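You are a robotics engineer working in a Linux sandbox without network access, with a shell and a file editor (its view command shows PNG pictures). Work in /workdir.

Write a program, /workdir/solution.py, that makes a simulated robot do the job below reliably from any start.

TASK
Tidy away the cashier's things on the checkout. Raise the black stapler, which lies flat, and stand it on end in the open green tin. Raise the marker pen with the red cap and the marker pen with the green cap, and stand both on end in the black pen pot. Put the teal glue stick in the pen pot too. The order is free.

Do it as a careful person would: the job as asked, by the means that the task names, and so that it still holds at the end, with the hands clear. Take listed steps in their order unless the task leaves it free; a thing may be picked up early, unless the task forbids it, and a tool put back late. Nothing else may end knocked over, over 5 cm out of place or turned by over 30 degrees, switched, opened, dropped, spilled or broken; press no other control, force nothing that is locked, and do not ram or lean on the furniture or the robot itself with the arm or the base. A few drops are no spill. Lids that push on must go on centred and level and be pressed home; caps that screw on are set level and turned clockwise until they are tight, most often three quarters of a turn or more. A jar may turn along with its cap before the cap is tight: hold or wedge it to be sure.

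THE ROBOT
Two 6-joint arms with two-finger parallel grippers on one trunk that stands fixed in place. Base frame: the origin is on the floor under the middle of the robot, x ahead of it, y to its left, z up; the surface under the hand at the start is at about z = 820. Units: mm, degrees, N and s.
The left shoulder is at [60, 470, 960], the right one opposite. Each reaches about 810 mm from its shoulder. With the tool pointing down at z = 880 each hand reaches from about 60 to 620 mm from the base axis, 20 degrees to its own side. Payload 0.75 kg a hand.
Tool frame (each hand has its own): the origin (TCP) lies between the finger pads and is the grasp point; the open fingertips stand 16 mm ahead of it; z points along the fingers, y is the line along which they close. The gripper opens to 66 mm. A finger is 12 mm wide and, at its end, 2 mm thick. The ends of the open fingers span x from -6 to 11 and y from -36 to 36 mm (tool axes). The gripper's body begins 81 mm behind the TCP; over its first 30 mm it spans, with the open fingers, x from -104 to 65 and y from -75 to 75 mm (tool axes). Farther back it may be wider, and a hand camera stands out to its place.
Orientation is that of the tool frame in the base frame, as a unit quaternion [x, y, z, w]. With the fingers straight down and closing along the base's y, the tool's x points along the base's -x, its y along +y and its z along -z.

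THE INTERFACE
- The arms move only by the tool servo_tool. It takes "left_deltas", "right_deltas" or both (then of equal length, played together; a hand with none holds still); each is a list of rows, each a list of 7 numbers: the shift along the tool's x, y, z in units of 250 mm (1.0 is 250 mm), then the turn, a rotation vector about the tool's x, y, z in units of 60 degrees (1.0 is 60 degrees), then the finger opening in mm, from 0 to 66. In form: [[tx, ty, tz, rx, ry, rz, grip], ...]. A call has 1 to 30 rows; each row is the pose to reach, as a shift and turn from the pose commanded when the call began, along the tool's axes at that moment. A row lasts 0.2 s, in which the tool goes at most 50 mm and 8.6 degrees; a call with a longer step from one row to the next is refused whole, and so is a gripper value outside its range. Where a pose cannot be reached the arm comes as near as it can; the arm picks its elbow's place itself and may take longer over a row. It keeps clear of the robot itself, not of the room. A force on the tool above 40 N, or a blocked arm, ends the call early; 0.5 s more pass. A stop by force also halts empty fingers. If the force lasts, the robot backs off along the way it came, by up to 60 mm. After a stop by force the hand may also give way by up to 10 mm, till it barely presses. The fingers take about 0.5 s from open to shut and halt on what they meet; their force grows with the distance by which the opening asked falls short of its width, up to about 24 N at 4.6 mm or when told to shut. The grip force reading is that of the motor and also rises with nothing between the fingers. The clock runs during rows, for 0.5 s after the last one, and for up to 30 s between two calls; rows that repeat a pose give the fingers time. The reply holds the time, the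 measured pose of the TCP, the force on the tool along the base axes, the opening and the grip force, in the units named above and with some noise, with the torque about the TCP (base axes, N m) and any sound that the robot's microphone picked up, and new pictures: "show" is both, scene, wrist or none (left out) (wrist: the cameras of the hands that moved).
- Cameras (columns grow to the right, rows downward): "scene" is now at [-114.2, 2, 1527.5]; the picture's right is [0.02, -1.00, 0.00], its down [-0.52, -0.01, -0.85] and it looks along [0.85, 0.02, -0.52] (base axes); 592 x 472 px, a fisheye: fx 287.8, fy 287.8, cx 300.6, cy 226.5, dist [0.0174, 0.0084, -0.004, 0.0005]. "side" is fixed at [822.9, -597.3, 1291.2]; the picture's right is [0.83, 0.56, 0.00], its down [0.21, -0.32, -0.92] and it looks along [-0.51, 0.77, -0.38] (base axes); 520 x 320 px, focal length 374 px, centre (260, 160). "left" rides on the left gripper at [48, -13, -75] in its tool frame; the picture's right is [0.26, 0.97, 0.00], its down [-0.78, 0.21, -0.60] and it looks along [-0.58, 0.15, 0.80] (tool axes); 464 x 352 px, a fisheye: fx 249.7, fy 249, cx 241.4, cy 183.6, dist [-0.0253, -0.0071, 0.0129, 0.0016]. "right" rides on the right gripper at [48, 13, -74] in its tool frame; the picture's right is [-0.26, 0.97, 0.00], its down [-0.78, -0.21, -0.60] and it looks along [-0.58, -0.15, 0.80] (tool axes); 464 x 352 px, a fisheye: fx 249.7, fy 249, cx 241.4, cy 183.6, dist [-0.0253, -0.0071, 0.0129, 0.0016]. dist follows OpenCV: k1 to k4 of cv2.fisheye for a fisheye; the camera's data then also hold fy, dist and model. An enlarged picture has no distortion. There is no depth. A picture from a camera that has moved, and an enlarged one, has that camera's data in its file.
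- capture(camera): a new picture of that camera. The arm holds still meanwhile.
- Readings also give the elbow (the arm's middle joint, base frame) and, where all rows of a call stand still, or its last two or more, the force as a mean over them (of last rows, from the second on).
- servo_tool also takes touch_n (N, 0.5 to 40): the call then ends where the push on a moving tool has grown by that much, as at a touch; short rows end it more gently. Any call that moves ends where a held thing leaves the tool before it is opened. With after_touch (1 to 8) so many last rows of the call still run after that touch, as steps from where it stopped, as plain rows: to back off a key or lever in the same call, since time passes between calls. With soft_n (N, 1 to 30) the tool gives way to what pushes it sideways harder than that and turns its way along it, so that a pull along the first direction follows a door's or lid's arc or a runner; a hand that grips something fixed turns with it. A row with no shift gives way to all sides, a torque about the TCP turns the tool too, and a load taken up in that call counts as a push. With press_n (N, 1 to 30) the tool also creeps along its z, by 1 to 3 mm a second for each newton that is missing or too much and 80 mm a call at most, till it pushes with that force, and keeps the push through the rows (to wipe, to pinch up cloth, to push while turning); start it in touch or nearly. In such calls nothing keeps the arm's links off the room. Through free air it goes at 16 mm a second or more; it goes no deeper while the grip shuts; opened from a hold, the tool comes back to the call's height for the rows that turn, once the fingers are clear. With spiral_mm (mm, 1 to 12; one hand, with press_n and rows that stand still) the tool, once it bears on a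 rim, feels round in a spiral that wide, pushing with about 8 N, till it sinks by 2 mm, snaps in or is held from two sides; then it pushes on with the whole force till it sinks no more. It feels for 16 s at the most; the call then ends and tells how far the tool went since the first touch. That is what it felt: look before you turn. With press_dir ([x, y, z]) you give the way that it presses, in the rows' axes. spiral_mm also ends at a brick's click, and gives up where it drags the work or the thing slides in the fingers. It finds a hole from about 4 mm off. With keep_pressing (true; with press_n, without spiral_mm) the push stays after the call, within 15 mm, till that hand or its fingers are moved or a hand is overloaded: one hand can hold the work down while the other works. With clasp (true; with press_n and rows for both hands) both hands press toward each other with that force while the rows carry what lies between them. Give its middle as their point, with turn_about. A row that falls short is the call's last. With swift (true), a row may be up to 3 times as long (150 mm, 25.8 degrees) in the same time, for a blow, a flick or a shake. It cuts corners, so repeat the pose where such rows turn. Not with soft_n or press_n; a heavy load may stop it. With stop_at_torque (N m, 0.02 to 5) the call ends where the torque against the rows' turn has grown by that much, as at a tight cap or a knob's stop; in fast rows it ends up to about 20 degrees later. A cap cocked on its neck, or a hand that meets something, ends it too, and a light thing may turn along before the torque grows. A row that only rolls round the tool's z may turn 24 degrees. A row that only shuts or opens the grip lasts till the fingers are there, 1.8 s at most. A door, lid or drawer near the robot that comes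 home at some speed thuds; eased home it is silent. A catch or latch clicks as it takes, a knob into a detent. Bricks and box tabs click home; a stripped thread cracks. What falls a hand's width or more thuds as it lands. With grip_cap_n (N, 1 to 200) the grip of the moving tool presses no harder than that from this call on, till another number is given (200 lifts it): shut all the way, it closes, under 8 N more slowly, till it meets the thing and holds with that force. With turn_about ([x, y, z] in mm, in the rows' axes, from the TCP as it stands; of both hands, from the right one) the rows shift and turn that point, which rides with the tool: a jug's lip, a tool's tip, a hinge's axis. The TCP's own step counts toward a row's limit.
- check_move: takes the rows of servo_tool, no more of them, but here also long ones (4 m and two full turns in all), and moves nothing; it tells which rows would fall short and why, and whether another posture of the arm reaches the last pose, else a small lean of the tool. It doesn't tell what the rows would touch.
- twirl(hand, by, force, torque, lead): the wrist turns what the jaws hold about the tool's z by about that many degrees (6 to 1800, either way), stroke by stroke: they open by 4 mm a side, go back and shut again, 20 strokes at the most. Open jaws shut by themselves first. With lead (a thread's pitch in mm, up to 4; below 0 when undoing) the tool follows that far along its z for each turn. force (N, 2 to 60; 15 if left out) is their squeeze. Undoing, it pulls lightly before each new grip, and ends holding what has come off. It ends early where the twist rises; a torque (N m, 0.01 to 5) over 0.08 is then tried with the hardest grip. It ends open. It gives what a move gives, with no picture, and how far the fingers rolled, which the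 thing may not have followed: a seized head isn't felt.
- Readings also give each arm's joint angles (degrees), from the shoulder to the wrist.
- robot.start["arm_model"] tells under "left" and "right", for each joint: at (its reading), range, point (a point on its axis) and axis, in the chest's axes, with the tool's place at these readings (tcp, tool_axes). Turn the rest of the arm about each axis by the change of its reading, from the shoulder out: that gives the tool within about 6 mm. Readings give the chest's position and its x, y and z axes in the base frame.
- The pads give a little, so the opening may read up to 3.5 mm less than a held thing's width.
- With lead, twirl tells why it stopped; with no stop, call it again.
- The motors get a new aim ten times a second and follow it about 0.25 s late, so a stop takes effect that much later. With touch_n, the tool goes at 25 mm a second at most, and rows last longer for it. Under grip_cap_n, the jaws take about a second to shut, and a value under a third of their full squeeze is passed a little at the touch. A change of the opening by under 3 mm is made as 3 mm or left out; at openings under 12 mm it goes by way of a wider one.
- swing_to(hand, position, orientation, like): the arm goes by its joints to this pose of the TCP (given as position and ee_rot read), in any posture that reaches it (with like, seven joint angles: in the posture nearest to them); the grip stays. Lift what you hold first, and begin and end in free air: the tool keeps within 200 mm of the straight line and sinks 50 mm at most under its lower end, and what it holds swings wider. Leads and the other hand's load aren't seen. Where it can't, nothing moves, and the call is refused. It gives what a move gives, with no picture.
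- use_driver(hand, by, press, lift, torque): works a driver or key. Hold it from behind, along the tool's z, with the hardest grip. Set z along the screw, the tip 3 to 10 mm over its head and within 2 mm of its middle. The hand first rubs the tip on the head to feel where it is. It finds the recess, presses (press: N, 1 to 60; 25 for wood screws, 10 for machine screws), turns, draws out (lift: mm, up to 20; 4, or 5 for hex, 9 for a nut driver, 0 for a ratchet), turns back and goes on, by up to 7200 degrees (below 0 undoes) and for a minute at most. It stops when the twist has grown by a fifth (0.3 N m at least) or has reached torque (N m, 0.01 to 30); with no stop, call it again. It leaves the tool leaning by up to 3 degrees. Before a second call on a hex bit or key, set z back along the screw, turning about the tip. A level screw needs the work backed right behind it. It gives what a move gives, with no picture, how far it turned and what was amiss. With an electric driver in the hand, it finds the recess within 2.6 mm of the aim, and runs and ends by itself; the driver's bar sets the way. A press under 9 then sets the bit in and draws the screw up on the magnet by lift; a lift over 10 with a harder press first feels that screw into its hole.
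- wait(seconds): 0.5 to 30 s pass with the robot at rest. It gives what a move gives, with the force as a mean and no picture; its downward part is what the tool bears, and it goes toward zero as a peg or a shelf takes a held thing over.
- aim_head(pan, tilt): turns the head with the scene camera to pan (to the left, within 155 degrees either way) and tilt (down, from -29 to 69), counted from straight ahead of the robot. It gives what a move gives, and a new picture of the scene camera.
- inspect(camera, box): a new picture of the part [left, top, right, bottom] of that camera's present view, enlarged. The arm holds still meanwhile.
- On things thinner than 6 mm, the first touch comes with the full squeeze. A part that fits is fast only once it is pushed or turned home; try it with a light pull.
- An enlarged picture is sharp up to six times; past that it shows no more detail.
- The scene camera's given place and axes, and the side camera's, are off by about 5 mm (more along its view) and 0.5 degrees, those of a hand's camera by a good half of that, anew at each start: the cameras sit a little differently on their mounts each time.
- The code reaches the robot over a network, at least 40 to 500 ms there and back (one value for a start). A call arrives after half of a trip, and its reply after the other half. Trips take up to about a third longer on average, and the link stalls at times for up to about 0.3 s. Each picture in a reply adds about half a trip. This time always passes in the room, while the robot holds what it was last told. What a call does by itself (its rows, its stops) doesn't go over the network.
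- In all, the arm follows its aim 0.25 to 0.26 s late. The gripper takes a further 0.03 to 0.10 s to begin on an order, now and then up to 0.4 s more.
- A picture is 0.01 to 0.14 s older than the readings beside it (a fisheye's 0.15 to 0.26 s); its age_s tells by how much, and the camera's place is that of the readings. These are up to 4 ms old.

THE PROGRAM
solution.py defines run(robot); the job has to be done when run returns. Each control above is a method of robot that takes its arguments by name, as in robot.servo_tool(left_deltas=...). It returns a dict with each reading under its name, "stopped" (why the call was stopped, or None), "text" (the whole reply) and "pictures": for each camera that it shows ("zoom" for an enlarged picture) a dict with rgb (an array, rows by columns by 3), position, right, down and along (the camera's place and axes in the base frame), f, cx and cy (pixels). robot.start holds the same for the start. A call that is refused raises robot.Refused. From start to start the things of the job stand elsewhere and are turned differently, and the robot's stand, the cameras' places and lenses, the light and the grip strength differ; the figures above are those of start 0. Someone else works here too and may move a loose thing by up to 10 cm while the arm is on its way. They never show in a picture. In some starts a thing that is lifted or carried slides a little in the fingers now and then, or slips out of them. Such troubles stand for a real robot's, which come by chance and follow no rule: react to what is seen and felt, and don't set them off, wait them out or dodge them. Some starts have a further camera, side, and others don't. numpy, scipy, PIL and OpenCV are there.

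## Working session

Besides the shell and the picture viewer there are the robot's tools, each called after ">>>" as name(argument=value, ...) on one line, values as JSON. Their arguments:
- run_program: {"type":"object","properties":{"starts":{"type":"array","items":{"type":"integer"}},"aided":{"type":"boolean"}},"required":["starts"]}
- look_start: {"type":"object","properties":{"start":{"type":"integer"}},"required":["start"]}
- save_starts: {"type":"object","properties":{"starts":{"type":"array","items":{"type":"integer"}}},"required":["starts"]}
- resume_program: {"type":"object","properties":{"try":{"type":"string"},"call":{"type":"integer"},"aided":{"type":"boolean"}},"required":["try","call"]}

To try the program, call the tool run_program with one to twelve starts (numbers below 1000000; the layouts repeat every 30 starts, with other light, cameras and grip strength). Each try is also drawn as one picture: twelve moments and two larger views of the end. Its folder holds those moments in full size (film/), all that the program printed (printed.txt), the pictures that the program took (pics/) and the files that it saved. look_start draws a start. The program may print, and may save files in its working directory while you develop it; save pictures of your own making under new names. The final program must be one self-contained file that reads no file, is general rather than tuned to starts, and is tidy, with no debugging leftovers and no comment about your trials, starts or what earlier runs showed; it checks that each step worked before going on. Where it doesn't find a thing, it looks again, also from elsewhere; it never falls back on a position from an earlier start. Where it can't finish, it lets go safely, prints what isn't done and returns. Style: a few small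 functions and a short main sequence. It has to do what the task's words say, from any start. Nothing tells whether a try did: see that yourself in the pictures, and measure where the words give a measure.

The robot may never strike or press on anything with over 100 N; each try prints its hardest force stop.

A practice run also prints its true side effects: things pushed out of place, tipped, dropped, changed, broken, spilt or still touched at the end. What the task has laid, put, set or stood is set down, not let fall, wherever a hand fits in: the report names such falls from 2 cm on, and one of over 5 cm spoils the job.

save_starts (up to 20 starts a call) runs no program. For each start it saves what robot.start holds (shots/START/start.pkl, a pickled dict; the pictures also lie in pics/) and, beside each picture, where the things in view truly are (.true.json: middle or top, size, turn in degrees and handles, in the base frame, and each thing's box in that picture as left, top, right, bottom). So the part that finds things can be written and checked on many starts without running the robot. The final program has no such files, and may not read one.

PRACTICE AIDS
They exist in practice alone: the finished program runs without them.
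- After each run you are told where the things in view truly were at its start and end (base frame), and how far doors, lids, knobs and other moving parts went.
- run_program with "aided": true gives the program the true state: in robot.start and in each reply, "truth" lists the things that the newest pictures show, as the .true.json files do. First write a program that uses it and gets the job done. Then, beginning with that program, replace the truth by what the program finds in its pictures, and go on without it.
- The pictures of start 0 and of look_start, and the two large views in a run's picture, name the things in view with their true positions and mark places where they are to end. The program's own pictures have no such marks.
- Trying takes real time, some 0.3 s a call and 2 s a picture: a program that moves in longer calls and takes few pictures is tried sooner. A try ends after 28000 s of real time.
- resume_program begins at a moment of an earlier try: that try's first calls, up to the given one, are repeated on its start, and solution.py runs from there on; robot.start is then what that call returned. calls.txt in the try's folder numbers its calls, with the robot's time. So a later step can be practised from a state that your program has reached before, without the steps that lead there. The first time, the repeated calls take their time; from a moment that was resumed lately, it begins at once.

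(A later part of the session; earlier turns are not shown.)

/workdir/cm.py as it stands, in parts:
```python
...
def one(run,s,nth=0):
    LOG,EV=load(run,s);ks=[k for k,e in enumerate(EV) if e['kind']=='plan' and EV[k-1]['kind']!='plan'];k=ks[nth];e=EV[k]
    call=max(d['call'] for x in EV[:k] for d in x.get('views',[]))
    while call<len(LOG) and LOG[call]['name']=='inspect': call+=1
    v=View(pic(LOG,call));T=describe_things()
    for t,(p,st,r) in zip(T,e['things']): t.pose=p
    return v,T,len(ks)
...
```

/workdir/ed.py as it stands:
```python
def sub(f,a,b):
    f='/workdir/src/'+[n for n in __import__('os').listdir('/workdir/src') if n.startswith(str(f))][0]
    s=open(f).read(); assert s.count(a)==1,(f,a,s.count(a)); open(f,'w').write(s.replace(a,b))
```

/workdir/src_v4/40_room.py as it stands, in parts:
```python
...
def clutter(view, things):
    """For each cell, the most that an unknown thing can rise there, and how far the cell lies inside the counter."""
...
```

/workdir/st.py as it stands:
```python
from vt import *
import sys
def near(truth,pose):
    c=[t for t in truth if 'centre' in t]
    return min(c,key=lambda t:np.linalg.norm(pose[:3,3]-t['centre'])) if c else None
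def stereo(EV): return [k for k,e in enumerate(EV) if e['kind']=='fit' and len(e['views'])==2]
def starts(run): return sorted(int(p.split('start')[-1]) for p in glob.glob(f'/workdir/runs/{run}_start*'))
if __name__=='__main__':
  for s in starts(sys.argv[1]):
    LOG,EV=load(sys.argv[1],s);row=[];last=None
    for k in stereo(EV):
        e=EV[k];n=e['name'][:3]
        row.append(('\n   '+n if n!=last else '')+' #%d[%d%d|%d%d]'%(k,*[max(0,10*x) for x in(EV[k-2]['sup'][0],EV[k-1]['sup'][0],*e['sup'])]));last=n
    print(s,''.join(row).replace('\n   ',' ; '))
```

```bash
cd /workdir && cat src/50_arm.py src/60_plan.py
```

```text
# ---------------------------------------------------------------- arms and cameras

UPPER_ARM, FOREARM, HAND = np.array([59.5, 0, 300]), 300.0, 199.8
JOINT_LOW, JOINT_HIGH = np.array([-172, -95, 32, -174, 5, -174]), np.array([172, 69, 165, 174, 123, 174])
ROW_TURNS = np.array([3, 2.5, 3, 6, 5, 7])
OPEN = 66.0


class Arm:
    """One arm. Joint angles are those of the right arm; the left one's are mirrored."""

    def __init__(self, robot, name):
        self.robot, self.name, side = robot, name, 1 if name == "left" else -1
        self.shoulder = np.array([60, 470 * side, 960])
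        self.mirror = np.array([-side, 1, 1, -side, 1, -side])
        self.rest = shift([260, 470 * side, 1130]) @ turn(Y, 180)
        self.opening = OPEN
        self.read(robot.start)
        self.aim = self.pose
        self.mount = inverse(self.pose) @ camera_pose(robot.start["pictures"][name])

    def read(self, reply):
        self.pose = shift(reply[self.name + "_position"])
        self.pose[:3, :3] = Rotation.from_quat(reply[self.name + "_ee_rot"]).as_matrix()
        self.joints = np.delete(reply[self.name + "_joint angles"], 2) * self.mirror
        self.width, self.upthrust = reply[self.name + "_gripper_width"], reply[self.name + "_wrist_force"][2]
        if reply.get("stopped"):
            self.aim = self.pose
            raise Setback(reply["stopped"].split(";")[0])

    def command(self, tool, aim, **arguments):
        try:
            reply = tool(**arguments)
        except self.robot.Refused as refusal:
            raise Setback(refusal) from refusal
        self.aim = aim
        self.read(reply)

    def forward(self, joints):
        q = np.moveaxis(joints, -1, 0)
        return (shift(self.shoulder) @ turn(Z, q[0]) @ turn(Y, q[1]) @ shift(UPPER_ARM) @ turn(Y, q[2])
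                @ shift(FOREARM * Z) @ turn(Z, q[3]) @ turn(Y, q[4]) @ turn(Z, q[5]) @ shift(HAND * Z))

    def solve(self, poses):
        """The joint angles for these poses; a pose out of reach gives a straight elbow."""
        x, y, z = np.moveaxis(poses[..., :3, 3] - HAND * poses[..., :3, 2] - self.shoulder, -1, 0)
        upper, crank = np.linalg.norm(UPPER_ARM), np.arctan2(UPPER_ARM[0], UPPER_ARM[2])
        bend = np.arccos(np.clip((x * x + y * y + z * z - upper ** 2 - FOREARM ** 2) / (2 * upper * FOREARM), -1, 1))
        lean = np.arctan2(np.hypot(x, y), z) - np.arctan2(FOREARM * np.sin(bend), upper + FOREARM * np.cos(bend))
        q = np.degrees([np.arctan2(y, x), lean - crank, bend + crank])
        m = turn(Y, -q[1] - q[2]) @ turn(Z, -q[0]) @ poses
        wrist = [np.arctan2(m[..., 1, 2], m[..., 0, 2]), np.arccos(m[..., 2, 2].clip(-1, 1)),
                 np.arctan2(m[..., 2, 1], -m[..., 2, 0])]
        return np.stack([*q, *np.degrees(wrist)], -1)

    def send(self, poses):
        """Command these poses, one per row."""
        for first in range(0, len(poses), 18):
            steps = inverse(self.aim) @ poses[first:first + 18]
            rows = [[*step[:3, 3] / 250, *rotvec(step) / 60, self.opening] for step in steps]
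            self.command(self.robot.servo_tool, self.aim @ steps[-1], **{self.name + "_deltas": np.array(rows).tolist()})

    def follow(self, path, speed):
        """Run along a path of joint angles at up to speed mm per row, commanding ahead by the joints' lag."""
        lag, commands = self.solve(self.aim) - self.joints, [self.solve(self.aim)]
        for joints, step in zip(path[1:], np.diff(path, axis=0) * len(path)):
            falling, rising = lags(joints)
            if abs(path[-1] - path[0]).max() > 3:
                lag = lag.clip(falling, rising)
            lag = np.select([step > 0.25, step < -0.25], [np.maximum(lag, rising), np.minimum(lag, falling)], lag)
            commands.append(joints + lag)
        commands = np.array(commands)
        poses = self.forward(commands)
        steps = inverse(poses[:-1]) @ poses[1:]
        rows = np.max([np.linalg.norm(steps[:, :3, 3], axis=1) / speed, np.linalg.norm(rotvec(steps), axis=1) / 7.5,
                       (abs(np.diff(commands, axis=0)) / ROW_TURNS).max(1)], 0)
        rows = np.r_[0, np.cumsum(rows + 1e-6)]
        marks = np.linspace(0, rows[-1], int(rows[-1]) + 2)[1:]
        self.send(self.forward(np.transpose([np.interp(marks, rows, column) for column in commands.T])))

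    def slide(self, goal, speed=12):
        """One straight move of the tool."""
        share = np.linspace(0, 1, 9)[:, None]
        poses = (shift(share * (goal - self.pose)[:3, 3]) @ self.pose @ spin(share * rotvec(inverse(self.pose) @ goal)))
        path = self.solve(poses)
        if not np.isfinite(strain(path[-1])) or abs(np.diff(path, axis=0)).max() > 30:
            raise Setback(f"the {self.name} hand cannot reach")
        self.follow(path, speed)

    def settle(self, goal, within=2.5, speed=12):
        """Slide to goal and correct until the tool is there or bears on something; tell whether it bears."""
        for _ in range(5):
            self.slide(goal, speed)
            if self.bearing() or (np.linalg.norm((goal - self.pose)[:3, 3] * [1, 1, 0.7]) < within
                                  and np.linalg.norm(rotvec(inverse(self.pose) @ goal)) < within / 2):
                break
        return self.bearing()

    def lower(self, goal, beyond=0):
        """Go down to goal and beyond, the last of the way in short steps; ease off where the tool comes to bear."""
        for rise in (14, *range(9, -1 - beyond, -3)):
            if rise < (self.pose - goal)[2, 3] and self.settle(shift(rise * Z) @ goal, within=3 if rise > 9 else 4):
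                return self.send(shift([4 * Z]) @ self.aim)

    def bearing(self):
        """Whether the tool rests on something, so that the shoulder trails by more than its friction explains."""
        return self.upthrust > 14 or (self.solve(self.aim) - self.joints - lags(self.joints)[1])[1] > 0.7

    def set_jaws(self, opening):
        self.opening = opening
        self.send(np.array([self.aim] * 3))

    def holds(self):
        return self.opening == 0 and self.width > 6

    def swing(self, pose):
        self.command(self.robot.swing_to, pose, hand=self.name, position=pose[:3, 3].tolist(),
                     orientation=Rotation.from_matrix(pose[:3, :3]).as_quat().tolist(),
                     like=np.insert(self.solve(pose) * self.mirror, 2, 0).tolist())

    def lookout(self, target):
        """A high pose from which the hand's camera looks down on target."""
        x, y, z = target - self.shoulder
        out = np.clip(np.hypot(x, y) - 430, 110, 330)
        tilt = np.degrees(np.arctan2(np.hypot(x, y) - out, 420 - z)) - 12
        return (shift(self.shoulder) @ turn(Z, np.degrees(np.arctan2(y, x))) @ shift([out, 0, 420])
                @ turn(Y, 180 - tilt) @ shift(HAND * Z))

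    def blocks(self):
        return [moved(self.pose, part) for part in fingers(self.width) + HAND_BODY]

    def look(self, target, size):
        view = zoom(self.robot, self.name, self.pose @ self.mount, target, size)
        return view.ignore(self.blocks()[:2], 3)


def lags(joints):
    """How far each joint trails its command as its angle falls and as it rises. The arm's weight adds to that."""
    upper, fore = np.radians([joints[1], joints[1] + joints[2]])
    lever = UPPER_ARM @ [np.cos(upper), 0, np.sin(upper)] + 0.8 * FOREARM * np.sin(fore)
    return (np.array([-0.15, -0.45 - lever / 200, -0.85, -0.15, -0.25, -0.25]),
            np.array([0.15, 0.85 - lever / 360, 0.05, 0.15, 0.2, 0.25]))


def strain(joints):
    """A cost for postures near the arm's limits, infinite beyond them. In a stretched arm, friction reads as force."""
    q = np.moveaxis(joints, -1, 0)
    bend, roll = np.radians(q[4:])
    camera_to_forearm = -0.885 * np.sin(bend) * np.cos(roll) - 0.465 * np.cos(bend)
    friction = (11 + 1 / np.maximum(np.sin(bend), 0.1)) / np.sin(np.radians(q[2] - 11) / 2)
    cost = (120 * ramp(friction, 22, 66) ** 2.5 + 4 * ramp(q[2], 145, 165) ** 2 + 16 * ramp(q[4], 35, 5) ** 3
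            + 8 * ramp(q[4], 110, 123) ** 2 + 16 * ramp(np.maximum(abs(q[3]), abs(q[5])), 148, 174) ** 2
            + 16 * ramp(camera_to_forearm, 0.75, 0.92) ** 2 + 8 * ramp(q[1], 60, 70) ** 2)
    within = ((joints > JOINT_LOW) & (joints < JOINT_HIGH)).all(-1) & (camera_to_forearm < 0.92)
    return np.where(within, cost, np.inf)


def camera_pose(picture):
    pose = shift(picture["position"])
    pose[:3, :3] = np.transpose([picture["right"], picture["down"], picture["along"]])
    return pose


def zoom(robot, camera, pose, target, size):
    """An enlarged view about size mm across around target, from the fisheye camera that stands at pose."""
    lens = robot.start["pictures"][camera]
    ray = moved(inverse(pose), target[None])[0]
    centre = [lens["cx"], lens["cy"]] + lens["f"] * np.arccos(unit(ray)[2]) * unit(ray[:2])
    limits = np.array(lens["rgb"].shape[1::-1])
    reach = min(lens["f"] * np.arctan(size / 2 / np.linalg.norm(ray)), limits.min() / 2)
    centre = np.clip(centre, reach, limits - reach)
    box = np.r_[centre - reach, centre + reach].astype(int).tolist()
    return View(robot.inspect(camera=camera, box=box)["pictures"]["zoom"])


# ---------------------------------------------------------------- planning
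# A grip is the tool's pose in the frame of the thing, and its end (1 or -1) is the end of the thing that goes on top.

Grip = namedtuple("Grip", "pose end cost")
Plan = namedtuple("Plan", "cost thing room arm grip grasp goal relay", defaults=[None] * 5)


def shortfall(value, wanted, least):
    """A cost that grows from 0 at wanted to 10 at least, and is infinite below."""
    return np.where(value >= least, 10 * ramp(value, wanted, least) ** 2, np.inf)


def grips(thing):
    """Ways to take a thing near one end, with the hand leaning out over that end."""
    rest, upright = thing.rest, stands(thing.pose)
    level = np.eye(4) if upright else inverse(spin(rotvec(rest.pose)))
    for along, tilt, flip in product(rest.grips, range(-7, 85 if upright else 50, 7), (1, -1)):
        end = np.sign(along)
        pose = turn(Y, 180 + end * tilt) @ turn(Z, 90 + 90 * end * flip)
        depth = rest.bite + moved(pose, FINGERTIP)[:, 2].min()
        cost = abs(abs(along) - rest.grips[0]) / 5 + (end < 0) + 1.5 * thing.tries * RANDOM.random()
        yield Grip(level @ shift([along, rest.offset, -depth]) @ pose, end, cost)


def viewpoint(grip, share=1.0):
    """The move back from the grasp that brings the thing into the view of the hand's camera."""
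    camera_on_top = grip.pose[0, 0] * grip.end > 0
    return shift(share * np.array([-8, 0, -115] if camera_on_top else [55, 0, -95]))


def opening_for(thing):
    return min(thing.rest.width + 34, OPEN)


def grasps(thing, grip, poses):
    """Tool poses that take the thing at these poses, kept off the counter."""
    tools = poses @ grip.pose
    lift = np.maximum(TABLE + 1 - moved(tools, np.concatenate(fingers(thing.rest.width)))[..., 2].min(-1), 0)
    return shift(np.multiply.outer(lift, Z)) @ tools


def pick_costs(arm, room, thing, grip, poses):
    """The tool poses for taking the thing from each of these poses, and their costs."""
    tools = grasps(thing, grip, poses)
    stages = np.stack([tools, shift(40 * Z) @ tools, tools @ viewpoint(grip, 0.5), tools @ viewpoint(grip)])
    joints = arm.solve(stages)
    cost = strain(joints).max(0)
    cost[abs(joints - joints[0]).max((0, 2)) > 60] = np.inf
    ok = np.isfinite(cost)
    cost[ok] += (shortfall(room.gap(stages[:, ok], hand_points(opening_for(thing)), False).min(0), 30, 3)
                 + shortfall(room.gap(stages[:, ok], np.concatenate(HAND_BODY)).min(0), 30, 8))
    return tools, cost


def approaches(thing, grip):
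    """Poses into which the closing fingers can turn the thing, each offering another way to it, and their costs."""
    if stands(thing.pose):
        return thing.pose @ turn(X, np.arange(0, 360, 15)), 0
    angles = grid(range(-30, 31, 15), range(-32, 33, 8))
    swivel, roll = angles.T if thing.round else angles.T / 2
    pinch = shift((thing.pose @ grip.pose)[:3, 3])
    return pinch @ turn(Z, swivel) @ inverse(pinch) @ thing.pose @ turn(X, roll), angles ** 2 @ [0.014, 0.01]


def slots(thing, things):
    """The best bearings and stances in the container, with costs. While more is to come, things go in snugly."""
    if not thing.round:
        return np.zeros((1, 3)), np.zeros(1)
    mates = [t for t in things if t.home is thing.home and t is not thing]
    snug = -0.1 if all(t.stowed for t in mates) else 0.4
    options = []
    for bearing, (rank, stance) in product(range(0, 360, 15), enumerate(thing.stances)):
        axis = thing.home.pose[:2, 3] + np.outer(stance, turn(Z, bearing)[:2, 0])
        gap = min([np.linalg.norm(axis[:, None] - moved(t.pose, np.linspace(-X, X, 20) * t.half)[:, :2], axis=-1).min()
                   - t.radius - thing.radius for t in mates if t.stowed], default=12)
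        options.append((2 * rank ** 2 + ((12 - gap) ** 2 / 5 if gap < 12 else snug * (gap - 12)), bearing, *stance))
    options = np.array(sorted(options))
    options = options[options[:, 0] <= options[7, 0]]
    return options[:, 1:], options[:, 0] - options[0, 0]


def foot(thing, end):
    """The middle of the thing's lower end, in its own frame."""
    points = thing.skin_points[-end * thing.skin_points[:, 0] > thing.half - 15]
    return np.r_[-end * thing.half, (points.min(0) + points.max(0))[1:] / 2]


def stowed_poses(thing, end, bearing, at_floor, at_rim, heading, spare):
    """The thing's poses over its container, at the rim and inside, spare mm above the container's floor."""
    home = thing.home
    frame = shift(np.r_[home.pose[:2, 3], TABLE]) @ turn(Z, bearing)
    lean = np.degrees(np.arctan2(at_rim - at_floor, 2 * home.half))
    stance = turn(Y, lean) @ turn(Z, heading - bearing) @ turn(Y, -90) @ turn(Z, 90 - 90 * end)
    entry = np.multiply.outer(np.minimum(at_floor, at_rim), X) + (2 * home.half + 12) * Z
    floor = np.multiply.outer(at_floor, X) + np.multiply.outer(home.floor + spare, Z)
    over = [shift(entry + rise * Z) @ stance @ shift(-foot(thing, end)) for rise in (38 if thing.round else 24, 0)]
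    return frame @ np.stack(over + [shift(floor) @ stance @ shift(end * thing.half * X)])


def hiding(eye, target, points):
    """A cost for points that stand in the way between an eye and its target."""
    ray = unit(eye - target)[..., None, :]
    offsets = points - target[..., None, :]
    along = np.maximum((offsets * ray).sum(-1, keepdims=True), 0)
    return ramp(np.linalg.norm(offsets - along * ray, axis=-1).min(-1), 45, 10)


def stow_costs(cell, arm, room, thing, grip):
    """Goals for standing the thing in its container, the tool poses over them and their costs."""
    places, costs = slots(thing, cell.things)
    ways = grid(range(0, 360, 12), (-1, 9))
    goals = np.array([(*place, *way) for place, way in product(places, ways)])
    poses = stowed_poses(thing, grip.end, *goals.T)
    tools = poses @ grip.pose
    joints = arm.solve(tools)
    cost = strain(joints).max(0) + np.repeat(costs, len(ways)) + goals[:, -1] / 2
    cost[abs(joints - joints[0]).max((0, 2)) > 60] = np.inf
    for blocked in thing.blocked_goals:
        cost += 10 * ramp(np.linalg.norm((goals - blocked + 180) % 360 - 180, axis=1), 45, 0)
    ok = np.isfinite(cost)
    pinch, body = np.concatenate(fingers(thing.rest.width + 8)), np.concatenate(HAND_BODY)
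    cost[ok] += (shortfall(room.gap(tools[2, ok], pinch), 9, -1) + shortfall(room.gap(tools[:, ok], body).min(0), 35, 10))
    eyes = cell.head[:3, 3], (cell.other(arm).lookout(thing.home.pose[:3, 3]) @ arm.mount)[:3, 3]
    for eye, (depth, weight) in product(eyes, [(0, 1), (thing.half, 4), (thing.half + 60, 4)]):
        cost[ok] += weight * hiding(eye, poses[0, ok, :3, 3] - depth * Z, moved(tools[0, ok], body[::3]))
    return goals, tools[0], cost


def free_poses(thing, room):
    """A choice of poses on the counter between the arms that leave room around the thing."""
    spots = grid(range(280, 530, 30), range(-330, 331, 30), [TABLE])
    poses = (shift(spots)[:, None] @ turn(Z, np.arange(0, 360, 20)) @ thing.rest.pose).reshape(-1, 4, 4)
    inside = room.inside[cell_of(moved(poses, thing.points))[:2]].min(1)
    free = poses[(room.gap(poses, thing.points, False) > 30) & (inside > 40)]
    return free[np.argsort(abs(free[:, 1, 3]) + RANDOM.uniform(0, 900, len(free)))[:500]]


def make_plan(cell, thing):
    """The cheapest way into the container or, where there is no good one, to a spot from which there is."""
    room, options = cell.room(without=thing), []
    plan = Plan(np.inf, thing, room)
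    for arm, grip in product(cell.arms, list(grips(thing))):
        poses, awkwardness = approaches(thing, grip)
        grasp, pick = pick_costs(arm, room, thing, grip, poses)
        pick += awkwardness
        goals, tools, stow = stow_costs(cell, arm, room, thing, grip)
        cost = grip.cost + pick[:, None] + stow + abs(arm.solve(grasp)[:, None] - arm.solve(tools)).max(-1) / 120
        if cost.min() < plan.cost:
            i, j = np.unravel_index(cost.argmin(), cost.shape)
            plan = Plan(cost.min(), thing, room, arm, grip, grasp[i], goals[j], False)
        if np.isfinite(min(pick.min(), stow.min())):
            options.append((arm, grip, grasp[pick.argmin()], grip.cost + pick.min(), grip.cost + stow.min()))
    return plan if plan.cost < 16 else min([plan, *relays(thing, room, options)], key=lambda plan: plan.cost)


def relays(thing, room, options):
    """For each way to take the thing, the plan to set it down where the rest of the job costs least."""
    poses = free_poses(thing, room)
    if not options or not len(poses):
        return
    landings = [pick_costs(arm, room, thing, grip, poses)[1] for arm, grip, *_ in options]
    onward = np.min([landing + stow for landing, (*_, stow) in zip(landings, options)], 0)
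    if stands(thing.pose):
        onward = np.where((poses[:, None, :2, 3] == poses[:, :2, 3]).all(-1), onward, np.inf).min(1)
    for landing, (arm, grip, grasp, pick, _) in zip(landings, options):
        cost = 10 + pick + landing + onward
        yield Plan(cost.min(), thing, room, arm, grip, grasp, poses[cost.argmin()], True)


def route(arm, room, goal, load=np.zeros((0, 3))):
    """A path of joint angles to the goal pose that arcs over what is in the way and keeps a load over the counter."""
    share = np.linspace(0, 1, 31)[:, None]
    arc, onward = np.sin(np.pi / 2 * ramp(np.minimum(share, 1 - share), 0, 0.3)), (1 - np.cos(np.pi * share)) / 2
    bends = grid([0], range(-48, 17, 8), range(-36, 25, 12), [0], [0], [0])
    paths = arm.joints + onward * (arm.solve(goal) - arm.joints) + arc * bends[:, None]
    poses = arm.forward(paths)
    gap = room.gap(poses, np.r_[hand_points(arm.width), load])
    wanted = np.minimum(FAR - CELL, np.minimum(gap[:, :1] + 200 * share.T, gap[:, -1:] + 200 * (1 - share.T)))
    cost = (np.maximum(wanted - gap, 0) ** 2).sum(1) / 30 + np.linalg.norm(bends, axis=1) / 12
    cost += np.minimum(strain(paths), 100).mean(1) + ramp(poses[..., 0, 3], 230, 130).mean(1) * 10
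    if len(load):
        middle = moved(poses, load.mean(0, keepdims=True))[..., 0, :]
        cost += (15 * ramp(room.inside[cell_of(middle)[:2]], 100, 0) + (middle[..., 2] - TABLE) / 40).mean(1)
    best = cost.argmin()
    if (gap[best] < np.minimum(wanted[best] - 8, 10)).any():
        raise Setback(f"no free way for the {arm.name} arm")
    return paths[best]
```

```bash
cd /workdir && cat build.sh devwrap.py cm.py ed.py pl.sh t7.py
```

```text
#!/bin/bash
# usage: build.sh [extra files]  -> core.py (final program) and solution.py (core + extras)
cd /workdir; cat src/*.py > core.py; cat core.py "$@" > solution.py


# ================================================================ DEV WRAPPER (not part of the final program)
import pickle, traceback, time as _time
np.set_printoptions(precision=1, suppress=True, linewidth=200)
LOG, EV, NOW = [], [], {'clock': 0.0, 'truth': None}
_out = open('dev.txt', 'w')
def note(*a):
    print('%6.1f c%d' % (NOW['clock'], len(LOG)), *a, file=_out, flush=True)
class Spy:
    def __init__(s, r): s.r = r; s.start = dict(r.start); s.Refused = r.Refused; NOW['truth'] = s.start.pop('truth', None)
    def __getattr__(s, name):
        def call(**kw):
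            r = dict(getattr(s.r, name)(**kw)); truth = r.pop('truth', None)
            NOW['clock'] = r.get('clock', NOW['clock'])
            if truth: NOW['truth'] = truth
            LOG.append(dict(name=name, kw=kw, r={k: v for k, v in r.items() if k != 'pictures'}, truth=truth,
                            pics={c: {**p, 'rgb': cv2.imencode('.jpg', p['rgb'], [cv2.IMWRITE_JPEG_QUALITY, 94, cv2.IMWRITE_JPEG_SAMPLING_FACTOR, cv2.IMWRITE_JPEG_SAMPLING_FACTOR_444])[1]} for c, p in (r.get('pictures') or {}).items()}))
            for p in (r.get('pictures') or {}).values(): p['call'] = len(LOG)
            if r.get('stopped'): note('STOP', r['stopped'])
            if 'ound' in r.get('text', '') and 'thud' in r.get('text', ''): note('SOUND', r['text'][-200:])
            return r
        return call
_vinit = View.__init__
def _vi(s, p): _vinit(s, p); s.call = p.get('call')
View.__init__ = _vi
def _vd(v): return dict(call=v.call, eye=v.eye, axes=v.axes, lens=v.lens, nan=np.packbits(np.isnan(v.maps[..., 1])))
def _name(shape):
    return next(t.name for t in NOW['cell'].things if t.shape is shape)
def _truth(name):
    T = NOW['truth'] or []
    key = {'green tin': ('coffee tin', 'grounds tin'), 'pen pot': ('pen pot',), 'red marker': ('marker pen',), 'green marker': ('marker pen',)}.get(name, (name,))
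    return [t for t in T if t['name'] in key]
def _cmp(name, pose):
    c = [t for t in _truth(name) if 'centre' in t]
    if not c: return ''
    t = min(c, key=lambda t: np.linalg.norm(pose[:3, 3] - t['centre']))
    return 'err %s tilt %s yaw %s' % (pose[:3, 3] - t['centre'], t.get('tilt'), t.get('yaw'))
_fit, _depth = fit, [0]
def fit(shape, views, guess, spread, pivot=None):
    pose = _fit(shape, views, guess, spread, pivot)
    if not _depth[0]:
        n = _name(shape); su = [support(shape, v, pose) for v in views]
        EV.append(dict(kind='fit', name=n, views=[_vd(v) for v in views], guess=guess, spread=spread, pivot=pivot, pose=pose, sup=su, truth=_truth(n), arms=[(a.pose, a.width) for a in NOW['cell'].arms]))
        note('  fit#%d' % (len(EV) - 1), n, 'd', (pose - guess)[:3, 3], 'rot', rotvec(pose @ inverse(guess)), 'sup', np.round(su, 2).tolist(), _cmp(n, pose))
    return pose
_find_near = find_near
def find_near(thing, view, centre):
    _depth[0] += 1; s = _find_near(thing, view, centre); _depth[0] -= 1
    EV.append(dict(kind='find', name=thing.name, views=[_vd(view)], centre=centre, pose=s.pose, sup=[s.support], truth=_truth(thing.name), arms=[(a.pose, a.width) for a in NOW['cell'].arms]))
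    note('  find#%d' % (len(EV) - 1), thing.name, s.pose[:3, 3], 'd', s.pose[:3, 3] - centre, 'x', s.pose[:3, 0] * 10, 'sup %.2f' % s.support, _cmp(thing.name, s.pose))
    return s
_find_inside = find_inside
def find_inside(thing, view):
    _depth[0] += 1; s = _find_inside(thing, view); _depth[0] -= 1
    EV.append(dict(kind='inside', name=thing.name, views=[_vd(view)], home=thing.home.pose, last=thing.pose, pose=s.pose, sup=[s.support], truth=_truth(thing.name)))
    note('  inside#%d' % (len(EV) - 1), thing.name, 'x', s.pose[:3, 0] * 10, 'sup %.2f' % s.support, _cmp(thing.name, s.pose))
    return s
_sinit = Setback.__init__
def _si(s, *a): _sinit(s, *a); note('SETBACK', *a)
Setback.__init__ = _si
_make_plan = make_plan
def make_plan(cell, thing):
    t0 = _time.time(); p = _make_plan(cell, thing); cost = p.cost
    EV.append(dict(kind='plan', name=thing.name, things=[(t.pose, t.stowed, [r is t.rest for r in t.rests]) for t in cell.things], clutter=[np.float16(a) for a in cell.clutter], head=cell.head))
    if not np.isfinite(cost): note('NOPLAN#%d' % (len(EV) - 1), thing.name)
    else: note('PLAN#%d' % (len(EV) - 1), thing.name, p.arm.name, 'cost %.1f e%+d s%d t%d %s' % (cost, p.grip.end, abs(p.grip.pose[0, 3]), round(np.degrees(np.arcsin(-p.grip.pose[0, 2] * p.grip.end))), 'A' if p.grip.pose[0, 0] * p.grip.end > 0 else 'B'), 'r%.0f y%.0f' % (abs(np.degrees(np.arcsin(p.grasp[2, 1]))), abs(np.degrees(np.arcsin(p.grasp[:3, 1] @ thing.pose[:3, 0])))), 'RELAY %s' % p.goal[:3, 3] if p.relay else p.goal, '%.1fs' % (_time.time() - t0))
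    return p
_settle = Arm.settle
def _st(s, goal, *a, **k):
    n = len(LOG); b = _settle(s, goal, *a, **k)
    note('  settle', s.name[0], 'n', len(LOG) - n, 'goal', goal[:3, 3], 'err', (s.pose - goal)[:3, 3], 'rot %.1f' % np.linalg.norm(rotvec(inverse(goal) @ s.pose)), 'e2 %.2f' % (s.solve(s.aim) - s.joints - lags(s.joints)[1])[1], 'BEAR' if b else '', 'F', LOG[-1]['r'].get(s.name + '_wrist_force'), 'w', s.width)
    return b
Arm.settle = _st
_grip = Arm.set_jaws
def _gr(s, o):
    _grip(s, o); note('  grip', s.name[0], '%.0f' % o, 'w', s.width, 'f', LOG[-1]['r'].get(s.name + '_grasp_force'))
Arm.set_jaws = _gr
_cinit = Cell.__init__
def _ci(s, r): NOW['cell'] = s; _cinit(s, r)
Cell.__init__ = _ci
_run = run
def run(robot):
    try: _run(Spy(robot))
    except BaseException:
        note(traceback.format_exc()); raise
    finally: note('END'); pickle.dump((LOG, EV), open('log.pkl', 'wb'))
# counter maps for logged surveys: cm.py run:start[:nth] ... or cm.py all runs...
from vt import *
from st import starts
import sys
def one(run,s,nth=0):
    LOG,EV=load(run,s);ks=[k for k,e in enumerate(EV) if e['kind']=='plan' and EV[k-1]['kind']!='plan'];k=ks[nth];e=EV[k]
    call=max(d['call'] for x in EV[:k] for d in x.get('views',[]))
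    while call<len(LOG) and LOG[call]['name']=='inspect': call+=1
    v=View(pic(LOG,call));T=describe_things()
    for t,(p,st,r) in zip(T,e['things']): t.pose=p
    return v,T,len(ks)
def show(v,T,w=420):
    H,ins=clutter(v,T);im=v.rgb[:,:,::-1].copy()
    for m,c in (((ins>0)&(ins<=6),(0,255,0)),(H>0,(255,0,255))):
        u,q=v.pixels(CELLS[m.ravel()])
        for x,y in list(zip(u,q))[::1 if c[0]==0 else 3]: cv2.circle(im,(int(x),int(y)),2 if c[0]==0 else 0,c,-1)
    h=im.shape[0];return cv2.resize(im[int(h*.28):int(h*.72)],(w,int(w*.44)),interpolation=cv2.INTER_AREA)
if __name__=='__main__':
    if sys.argv[1]=='all':
        for run in sys.argv[2:]:
            for s in starts(run):
                row=[]
                for n in range(one(run,s)[2]):
                    H,ins=clutter(*one(run,s,n)[:2]);y=np.flatnonzero(ins[95]>0)*4-900;x=[int(np.argmax(ins[:,j]>0)*4+100) for j in (150,225,300)]
                    row.append((y[0],y[-1],*x))
                row=np.array(row);print(run,s,row[0],'' if np.ptp(row[:,2:],axis=0).max()<13 and row[:,0].max()<-600 and row[:,1].min()>600 else '!! %s %s'%(row.min(0),row.max(0)))
    else: mont([show(*one(*a.split(':')[:2],int((a+':0').split(':')[2]))[:2],w=640) for a in sys.argv[1:]],2,'view/a.png',1,sys.argv[1:])
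def sub(f,a,b):
    f='/workdir/src/'+[n for n in __import__('os').listdir('/workdir/src') if n.startswith(str(f))][0]
    s=open(f).read(); assert s.count(a)==1,(f,a,s.count(a)); open(f,'w').write(s.replace(a,b))
#!/bin/bash
(python3 t6.py $(seq 0 14) > /tmp/a1.txt 2>&1 & python3 t6.py $(seq 15 29) > /tmp/a2.txt 2>&1; wait); cat /tmp/a1.txt /tmp/a2.txt | sed 's/ s36//; s/ s47//g; s/ d-1//g; s/ r0//g; s/ y0//g' | sed -E 's/[a-z]{3} [lr] +-?[0-6]\.[0-9] e[+-]1( s[0-9]+)? t-?[0-9]+ [AB]( d8)?( r[48])? ?\|?//g; s/ +/ /g'
# replay a logged plan: t7.py run start ev
from t6 import *
def replay(run,s,k):
    LOG,EV=load(run,s);e=EV[k];rob=R();rob.start=pickle.load(open(f'shots/{int(s)%30}/start.pkl','rb'))
    c=FakeCell();c.arms=[Arm(rob,'left'),Arm(rob,'right')];c.head=e['head'];c.things=describe_things()
    for t,(p,st,r) in zip(c.things,e['things']): t.pose,t.stowed,t.rest=p,st,(t.rests[r.index(True)] if True in r else None)
    th=next(t for t in c.things if t.name==e['name']);H=[np.float32(a) for a in e['clutter']]
    return c,Room(*H,[t for t in c.things if t is not th and t.pose is not None]),th,H
def table(c,room,th):
    rows={}
    for arm,g in product(c.arms,list(grips(th))):
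        P,k=approaches(th,g);p=(pick_costs(arm,room,th,g,P)[1]+k).min();s=stow_costs(c,arm,room,th,g)[2].min()
        rows.setdefault((arm.name[0],int(g.pose[0,3].round()),'A' if g.pose[0,0]*g.end>0 else 'B'),[]).append('%3.0f/%-3.0f'%(p,s))
    for k,v in rows.items(): print('%s %3d %s'%k,' '.join(v).replace('inf',' - '))
if __name__=='__main__':
    c,room,th,H=replay(sys.argv[1],sys.argv[2],int(sys.argv[3]))
    print([(t.name[:3],t.pose[:3,3].round().tolist()) for t in c.things if t.pose is not None]);table(c,room,th)
    im=cv2.applyColorMap(np.uint8(H[0].clip(0,255)),cv2.COLORMAP_JET);im[room.field[...,2]<0]|=np.uint8(128);im[H[1]<=0]//=2
    cv2.imwrite('view/a.png',cv2.resize(im[::-1,::-1],None,fx=2,fy=2,interpolation=0))
```

```bash
cd /workdir && python3 - <<'E'
from ed import sub
sub(40,"bare = np.argwhere(patches == np.bincount(patches.ravel())[1:].argmax() + 1)[:, ::-1]",
"bare = np.argwhere(np.isin(patches, patches[BETWEEN_THE_ARMS]) & (patches > 0))[:, ::-1]")
sub(40,"FAR = 48.0\n","BETWEEN_THE_ARMS = np.s_[55:, 150:300]\nFAR = 48.0\n")
E
./build.sh devwrap.py; time python3 cm.py all 017 018 020
```

```text
017 1 [-744  668  260  280  296] 
017 2 [-780  636  304  268  232] 
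017 6 [-780  696  220  208  200] 
017 7 [-780  780  324  300  280] !! [-780  344  324  300  280] [-780  780  328  312  300]
017 8 [-776  716  276  260  244] 
017 10 [-780  688  240  224  208] 
017 11 [-776  708  240  252  264] 
017 12 [-656  668  228  252  272] 
017 19 [-780  648  288  268  248] 
017 22 [-776  680  328  356  384] 
018 33 [-780  768  284  268  248] 
018 34 [-776  788  256  236  220] 
018 35 [-780  728  212  208  208] 
018 38 [-776  736  280  268  256] 
018 44 [-780  548  284  244  204] !! [-780  544  284  244  204] [-780  552  284  244  204]
018 46 [-780  756  304  272  240] 
018 48 [-780  688  240  248  252] 
018 53 [-776  748  336  296  260] 
018 54 [-772  696  236  248  264] 
018 55 [-732  652  224  220  216] 
018 57 [-772  728  260  284  304] 
018 58 [-760  488  264  292  320] !! [-760  488  264  292  320] [-760  488  264  292  320]
020 42 [-768  676  236  256  276] 
020 43 [-752  668  248  268  288] 
020 47 [-760  736  204  204  200] 
020 49 [-776  640  288  264  236] 
020 50 [-768  624  260  244  228] 
020 52 [-780  668  308  332  356] 
020 56 [-720  668  228  228  232] 
020 59 [-744  684  244  264  284] 
020 61 [-780  672  252  272  288] 
020 64 [-776  792  256  240  224] 
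020 67 [-780  792  316  296  276] 
020 68 [-780  752  280  272  260] 
real	0m45.531s
user	1m12.193s
sys	0m1.401s
```

```bash
cd /workdir && python3 - <<'E'
from cm import *
n=one('017','7')[2]
for k in range(n):
    H,ins=clutter(*one('017','7',k)[:2]);y=np.flatnonzero(ins[95]>0)*4-900;print(k,y[0],y[-1])
E
python3 cm.py 020:52 018:58 018:44 017:7:0 017:7:1 017:7:2
```

```text
0 -780 780
1 -780 344
2 -780 780
3 -780 780
4 -780 780
```

View /workdir/view/a.png

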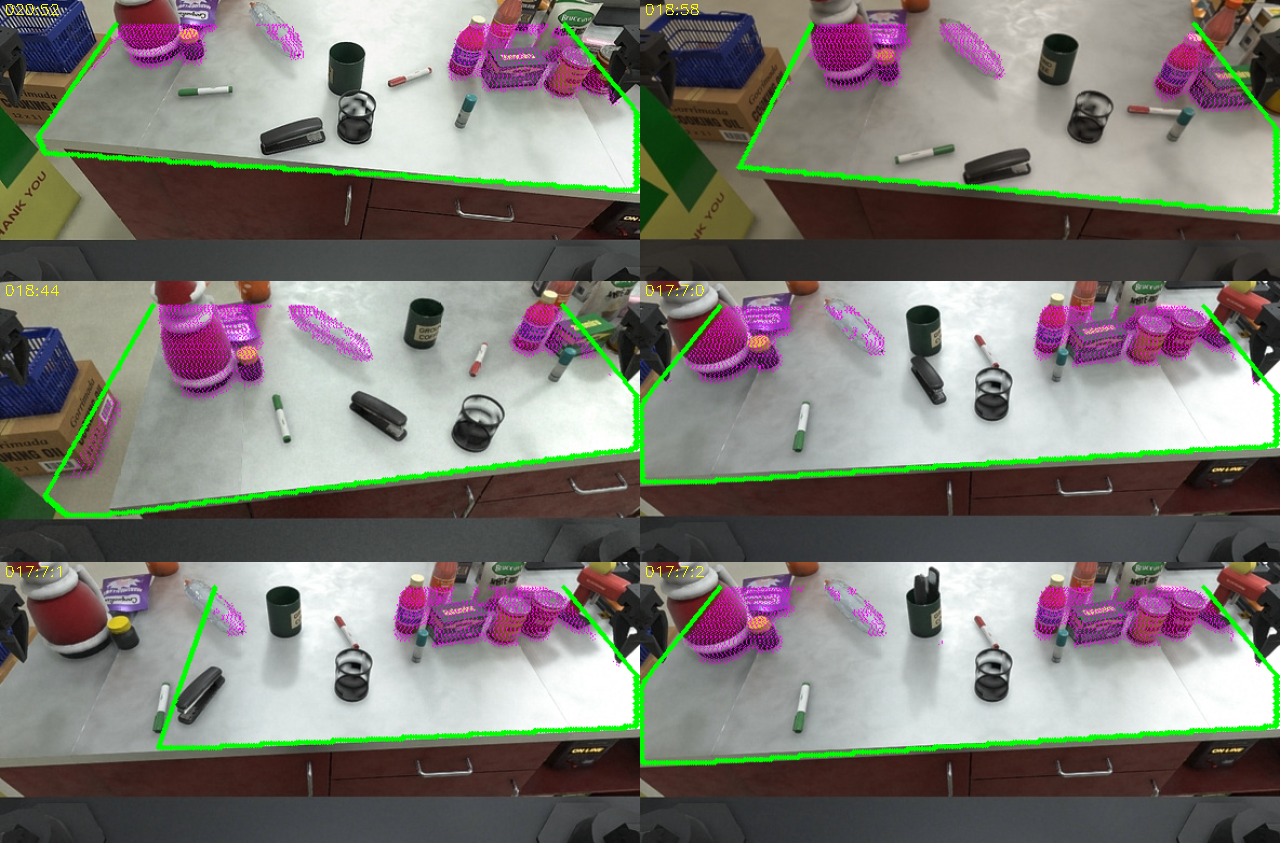

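```bash
cd /workdir && python3 - <<'E'
from ed import sub
sub(40,"np.s_[55:, 150:300]","np.s_[55:, 115:335]")
E
./build.sh devwrap.py; python3 cm.py all 017 018 019 020 | grep '!!'; cat an7.py; cat vt.py st.py
```

```text
018 44 [-780  548  284  244  204] !! [-780  544  284  244  204] [-780  552  284  244  204]
018 58 [-760  488  240  248  252] !! [-760  488  240  248  252] [-760  488  264  292  320]
019 88 [-768  500  228  212  200] !! [-768  500  228  212  200] [-768  500  248  252  256]
# scatter of shoulder excess lag vs upward force at the end of settles
from vt import *
from st import starts
import sys,re
import matplotlib;matplotlib.use('Agg');import matplotlib.pyplot as plt
rows=[]
for run in sys.argv[1:]:
  for s in starts(run):
    LOG,EV=load(run,s)
    for l in open(f'runs/{run}_start{s}/dev.txt'):
        m=re.search(r' c(\d+)\s+settle (.) .*goal \[(.*?)\] err \[(.*?)\].* e2 (\S+) (BEAR)? F \[(.*?)\]',l)
        if m:
            h={'l':'left','r':'right'}[m.group(2)];q=LOG[int(m.group(1))-1]['r'][h+'_joint angles']
            u,f=np.radians([q[1],q[1]+q[3]]);lever=UPPER_ARM@[np.cos(u),0,np.sin(u)]+.8*FOREARM*np.sin(f)
            rows.append((float(m.group(3).split()[2]),float(m.group(4).split()[2]),float(m.group(5)),float(m.group(7).split(',')[2]),lever,s))
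R=np.array(rows);R=R[R[:,2]>-.6]
fig,ax=plt.subplots(1,2,figsize=(13,5.5))
free=R[:,0]>1020
ax[0].scatter(R[~free,2],R[~free,3],c=R[~free,1],s=8,cmap='jet',vmin=-2,vmax=8);ax[0].scatter(R[free,2],R[free,3],c='k',marker='x',s=22);ax[0].grid()
k=R[:,3]<6.5;ax[1].scatter(R[k,4],R[k,2],c=np.where(R[k,5]==52,'r','b'),s=6);ax[1].grid()
plt.tight_layout();plt.savefig('view/a.png',dpi=90)
import pickle,numpy as np,cv2,json,glob,time
from mont import mont
import core as C
from core import *
np.set_printoptions(precision=1,suppress=True,linewidth=170)
def draw(view,shape,pose,img=None,count=120):
    img=view.rgb[:,:,::-1].copy() if img is None else img
    b=outline(shape,moved(inverse(pose),view.eye[None])[0],count)
    s=view.steps(b,pose,[2]);u,v=view.pixels(b[0],pose)
    for x,y,k in zip(u,v,s):
        if abs(x)<5000 and abs(y)<5000: cv2.circle(img,(int(x*16),int(y*16)),20,(255,128,0) if np.isnan(k) else (0,255,255) if k>0.4 else (255,0,255),-1,cv2.LINE_AA,4)
    return img
def crop(view,img,X,size=360):
    u,v=view.pixels(np.array([X]));u=int(np.clip(u[0]-size/2,0,img.shape[1]-size));v=int(np.clip(v[0]-size/2,0,img.shape[0]-size))
    return img[v:v+size,u:u+size]
def layout(s):
    th={}
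    for f in glob.glob(f'/workdir/shots/{s%30}/pics/*.true.json'):
        for t in json.load(open(f))['things']: th[(t['name'],tuple(t.get('centre',t.get('top'))))]=t
    return list(th.values())
def truthposes(things):
    out={};up=turn(Y,-90)
    ms=sorted([t for t in things if t['name']=='marker pen'],key=lambda t:t['centre'][1])
    for n,t in zip(('red marker','green marker'),(ms[0],ms[-1])): out[n]=shift(t['centre'])@turn(Z,t['yaw'])
    for t in things:
        c=np.array(t.get('centre',t.get('top')),float)
        if t['name']=='stapler': out['stapler']=shift([c[0],c[1],850])@turn(Z,t['yaw'])
        if t['name']=='glue stick': out['glue stick']=shift([c[0],c[1],868.5])@up
        if t['name'] in('pen pot','pot of pens'): out['pen pot']=shift([c[0],c[1],869])@up
        if t['name'] in('coffee tin','grounds tin'): out['tin']=shift([c[0],c[1],875])@up
    return out
SH={'red marker':marker(RED),'green marker':marker(GREEN),'stapler':STAPLER,'glue stick':GLUE,'pen pot':POT,'tin':TIN}
SV=(2,4,5,7,12,14,16,18,22,23,26,28)

def load(run,s):
    LOG,EV=pickle.load(open(f'/workdir/runs/{run}_start{s}/log.pkl','rb'));return LOG,EV
def pic(LOG,call):
    p=list(LOG[call-1]['pics'].values())[0];return {**p,'rgb':cv2.imdecode(p['rgb'],1)}
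def evview(LOG,d,raw=False):
    v=View(pic(LOG,d['call']))
    if not raw:
        v.eye,v.axes=d['eye'],d['axes'];v.maps[np.unpackbits(d['nan'])[:v.maps[...,0].size].reshape(v.maps.shape[:2])>0]=np.nan
    return v
from vt import *
import sys
def near(truth,pose):
    c=[t for t in truth if 'centre' in t]
    return min(c,key=lambda t:np.linalg.norm(pose[:3,3]-t['centre'])) if c else None
def stereo(EV): return [k for k,e in enumerate(EV) if e['kind']=='fit' and len(e['views'])==2]
def starts(run): return sorted(int(p.split('start')[-1]) for p in glob.glob(f'/workdir/runs/{run}_start*'))
if __name__=='__main__':
  for s in starts(sys.argv[1]):
    LOG,EV=load(sys.argv[1],s);row=[];last=None
    for k in stereo(EV):
        e=EV[k];n=e['name'][:3]
        row.append(('\n   '+n if n!=last else '')+' #%d[%d%d|%d%d]'%(k,*[max(0,10*x) for x in(EV[k-2]['sup'][0],EV[k-1]['sup'][0],*e['sup'])]));last=n
    print(s,''.join(row).replace('\n   ',' ; '))
```

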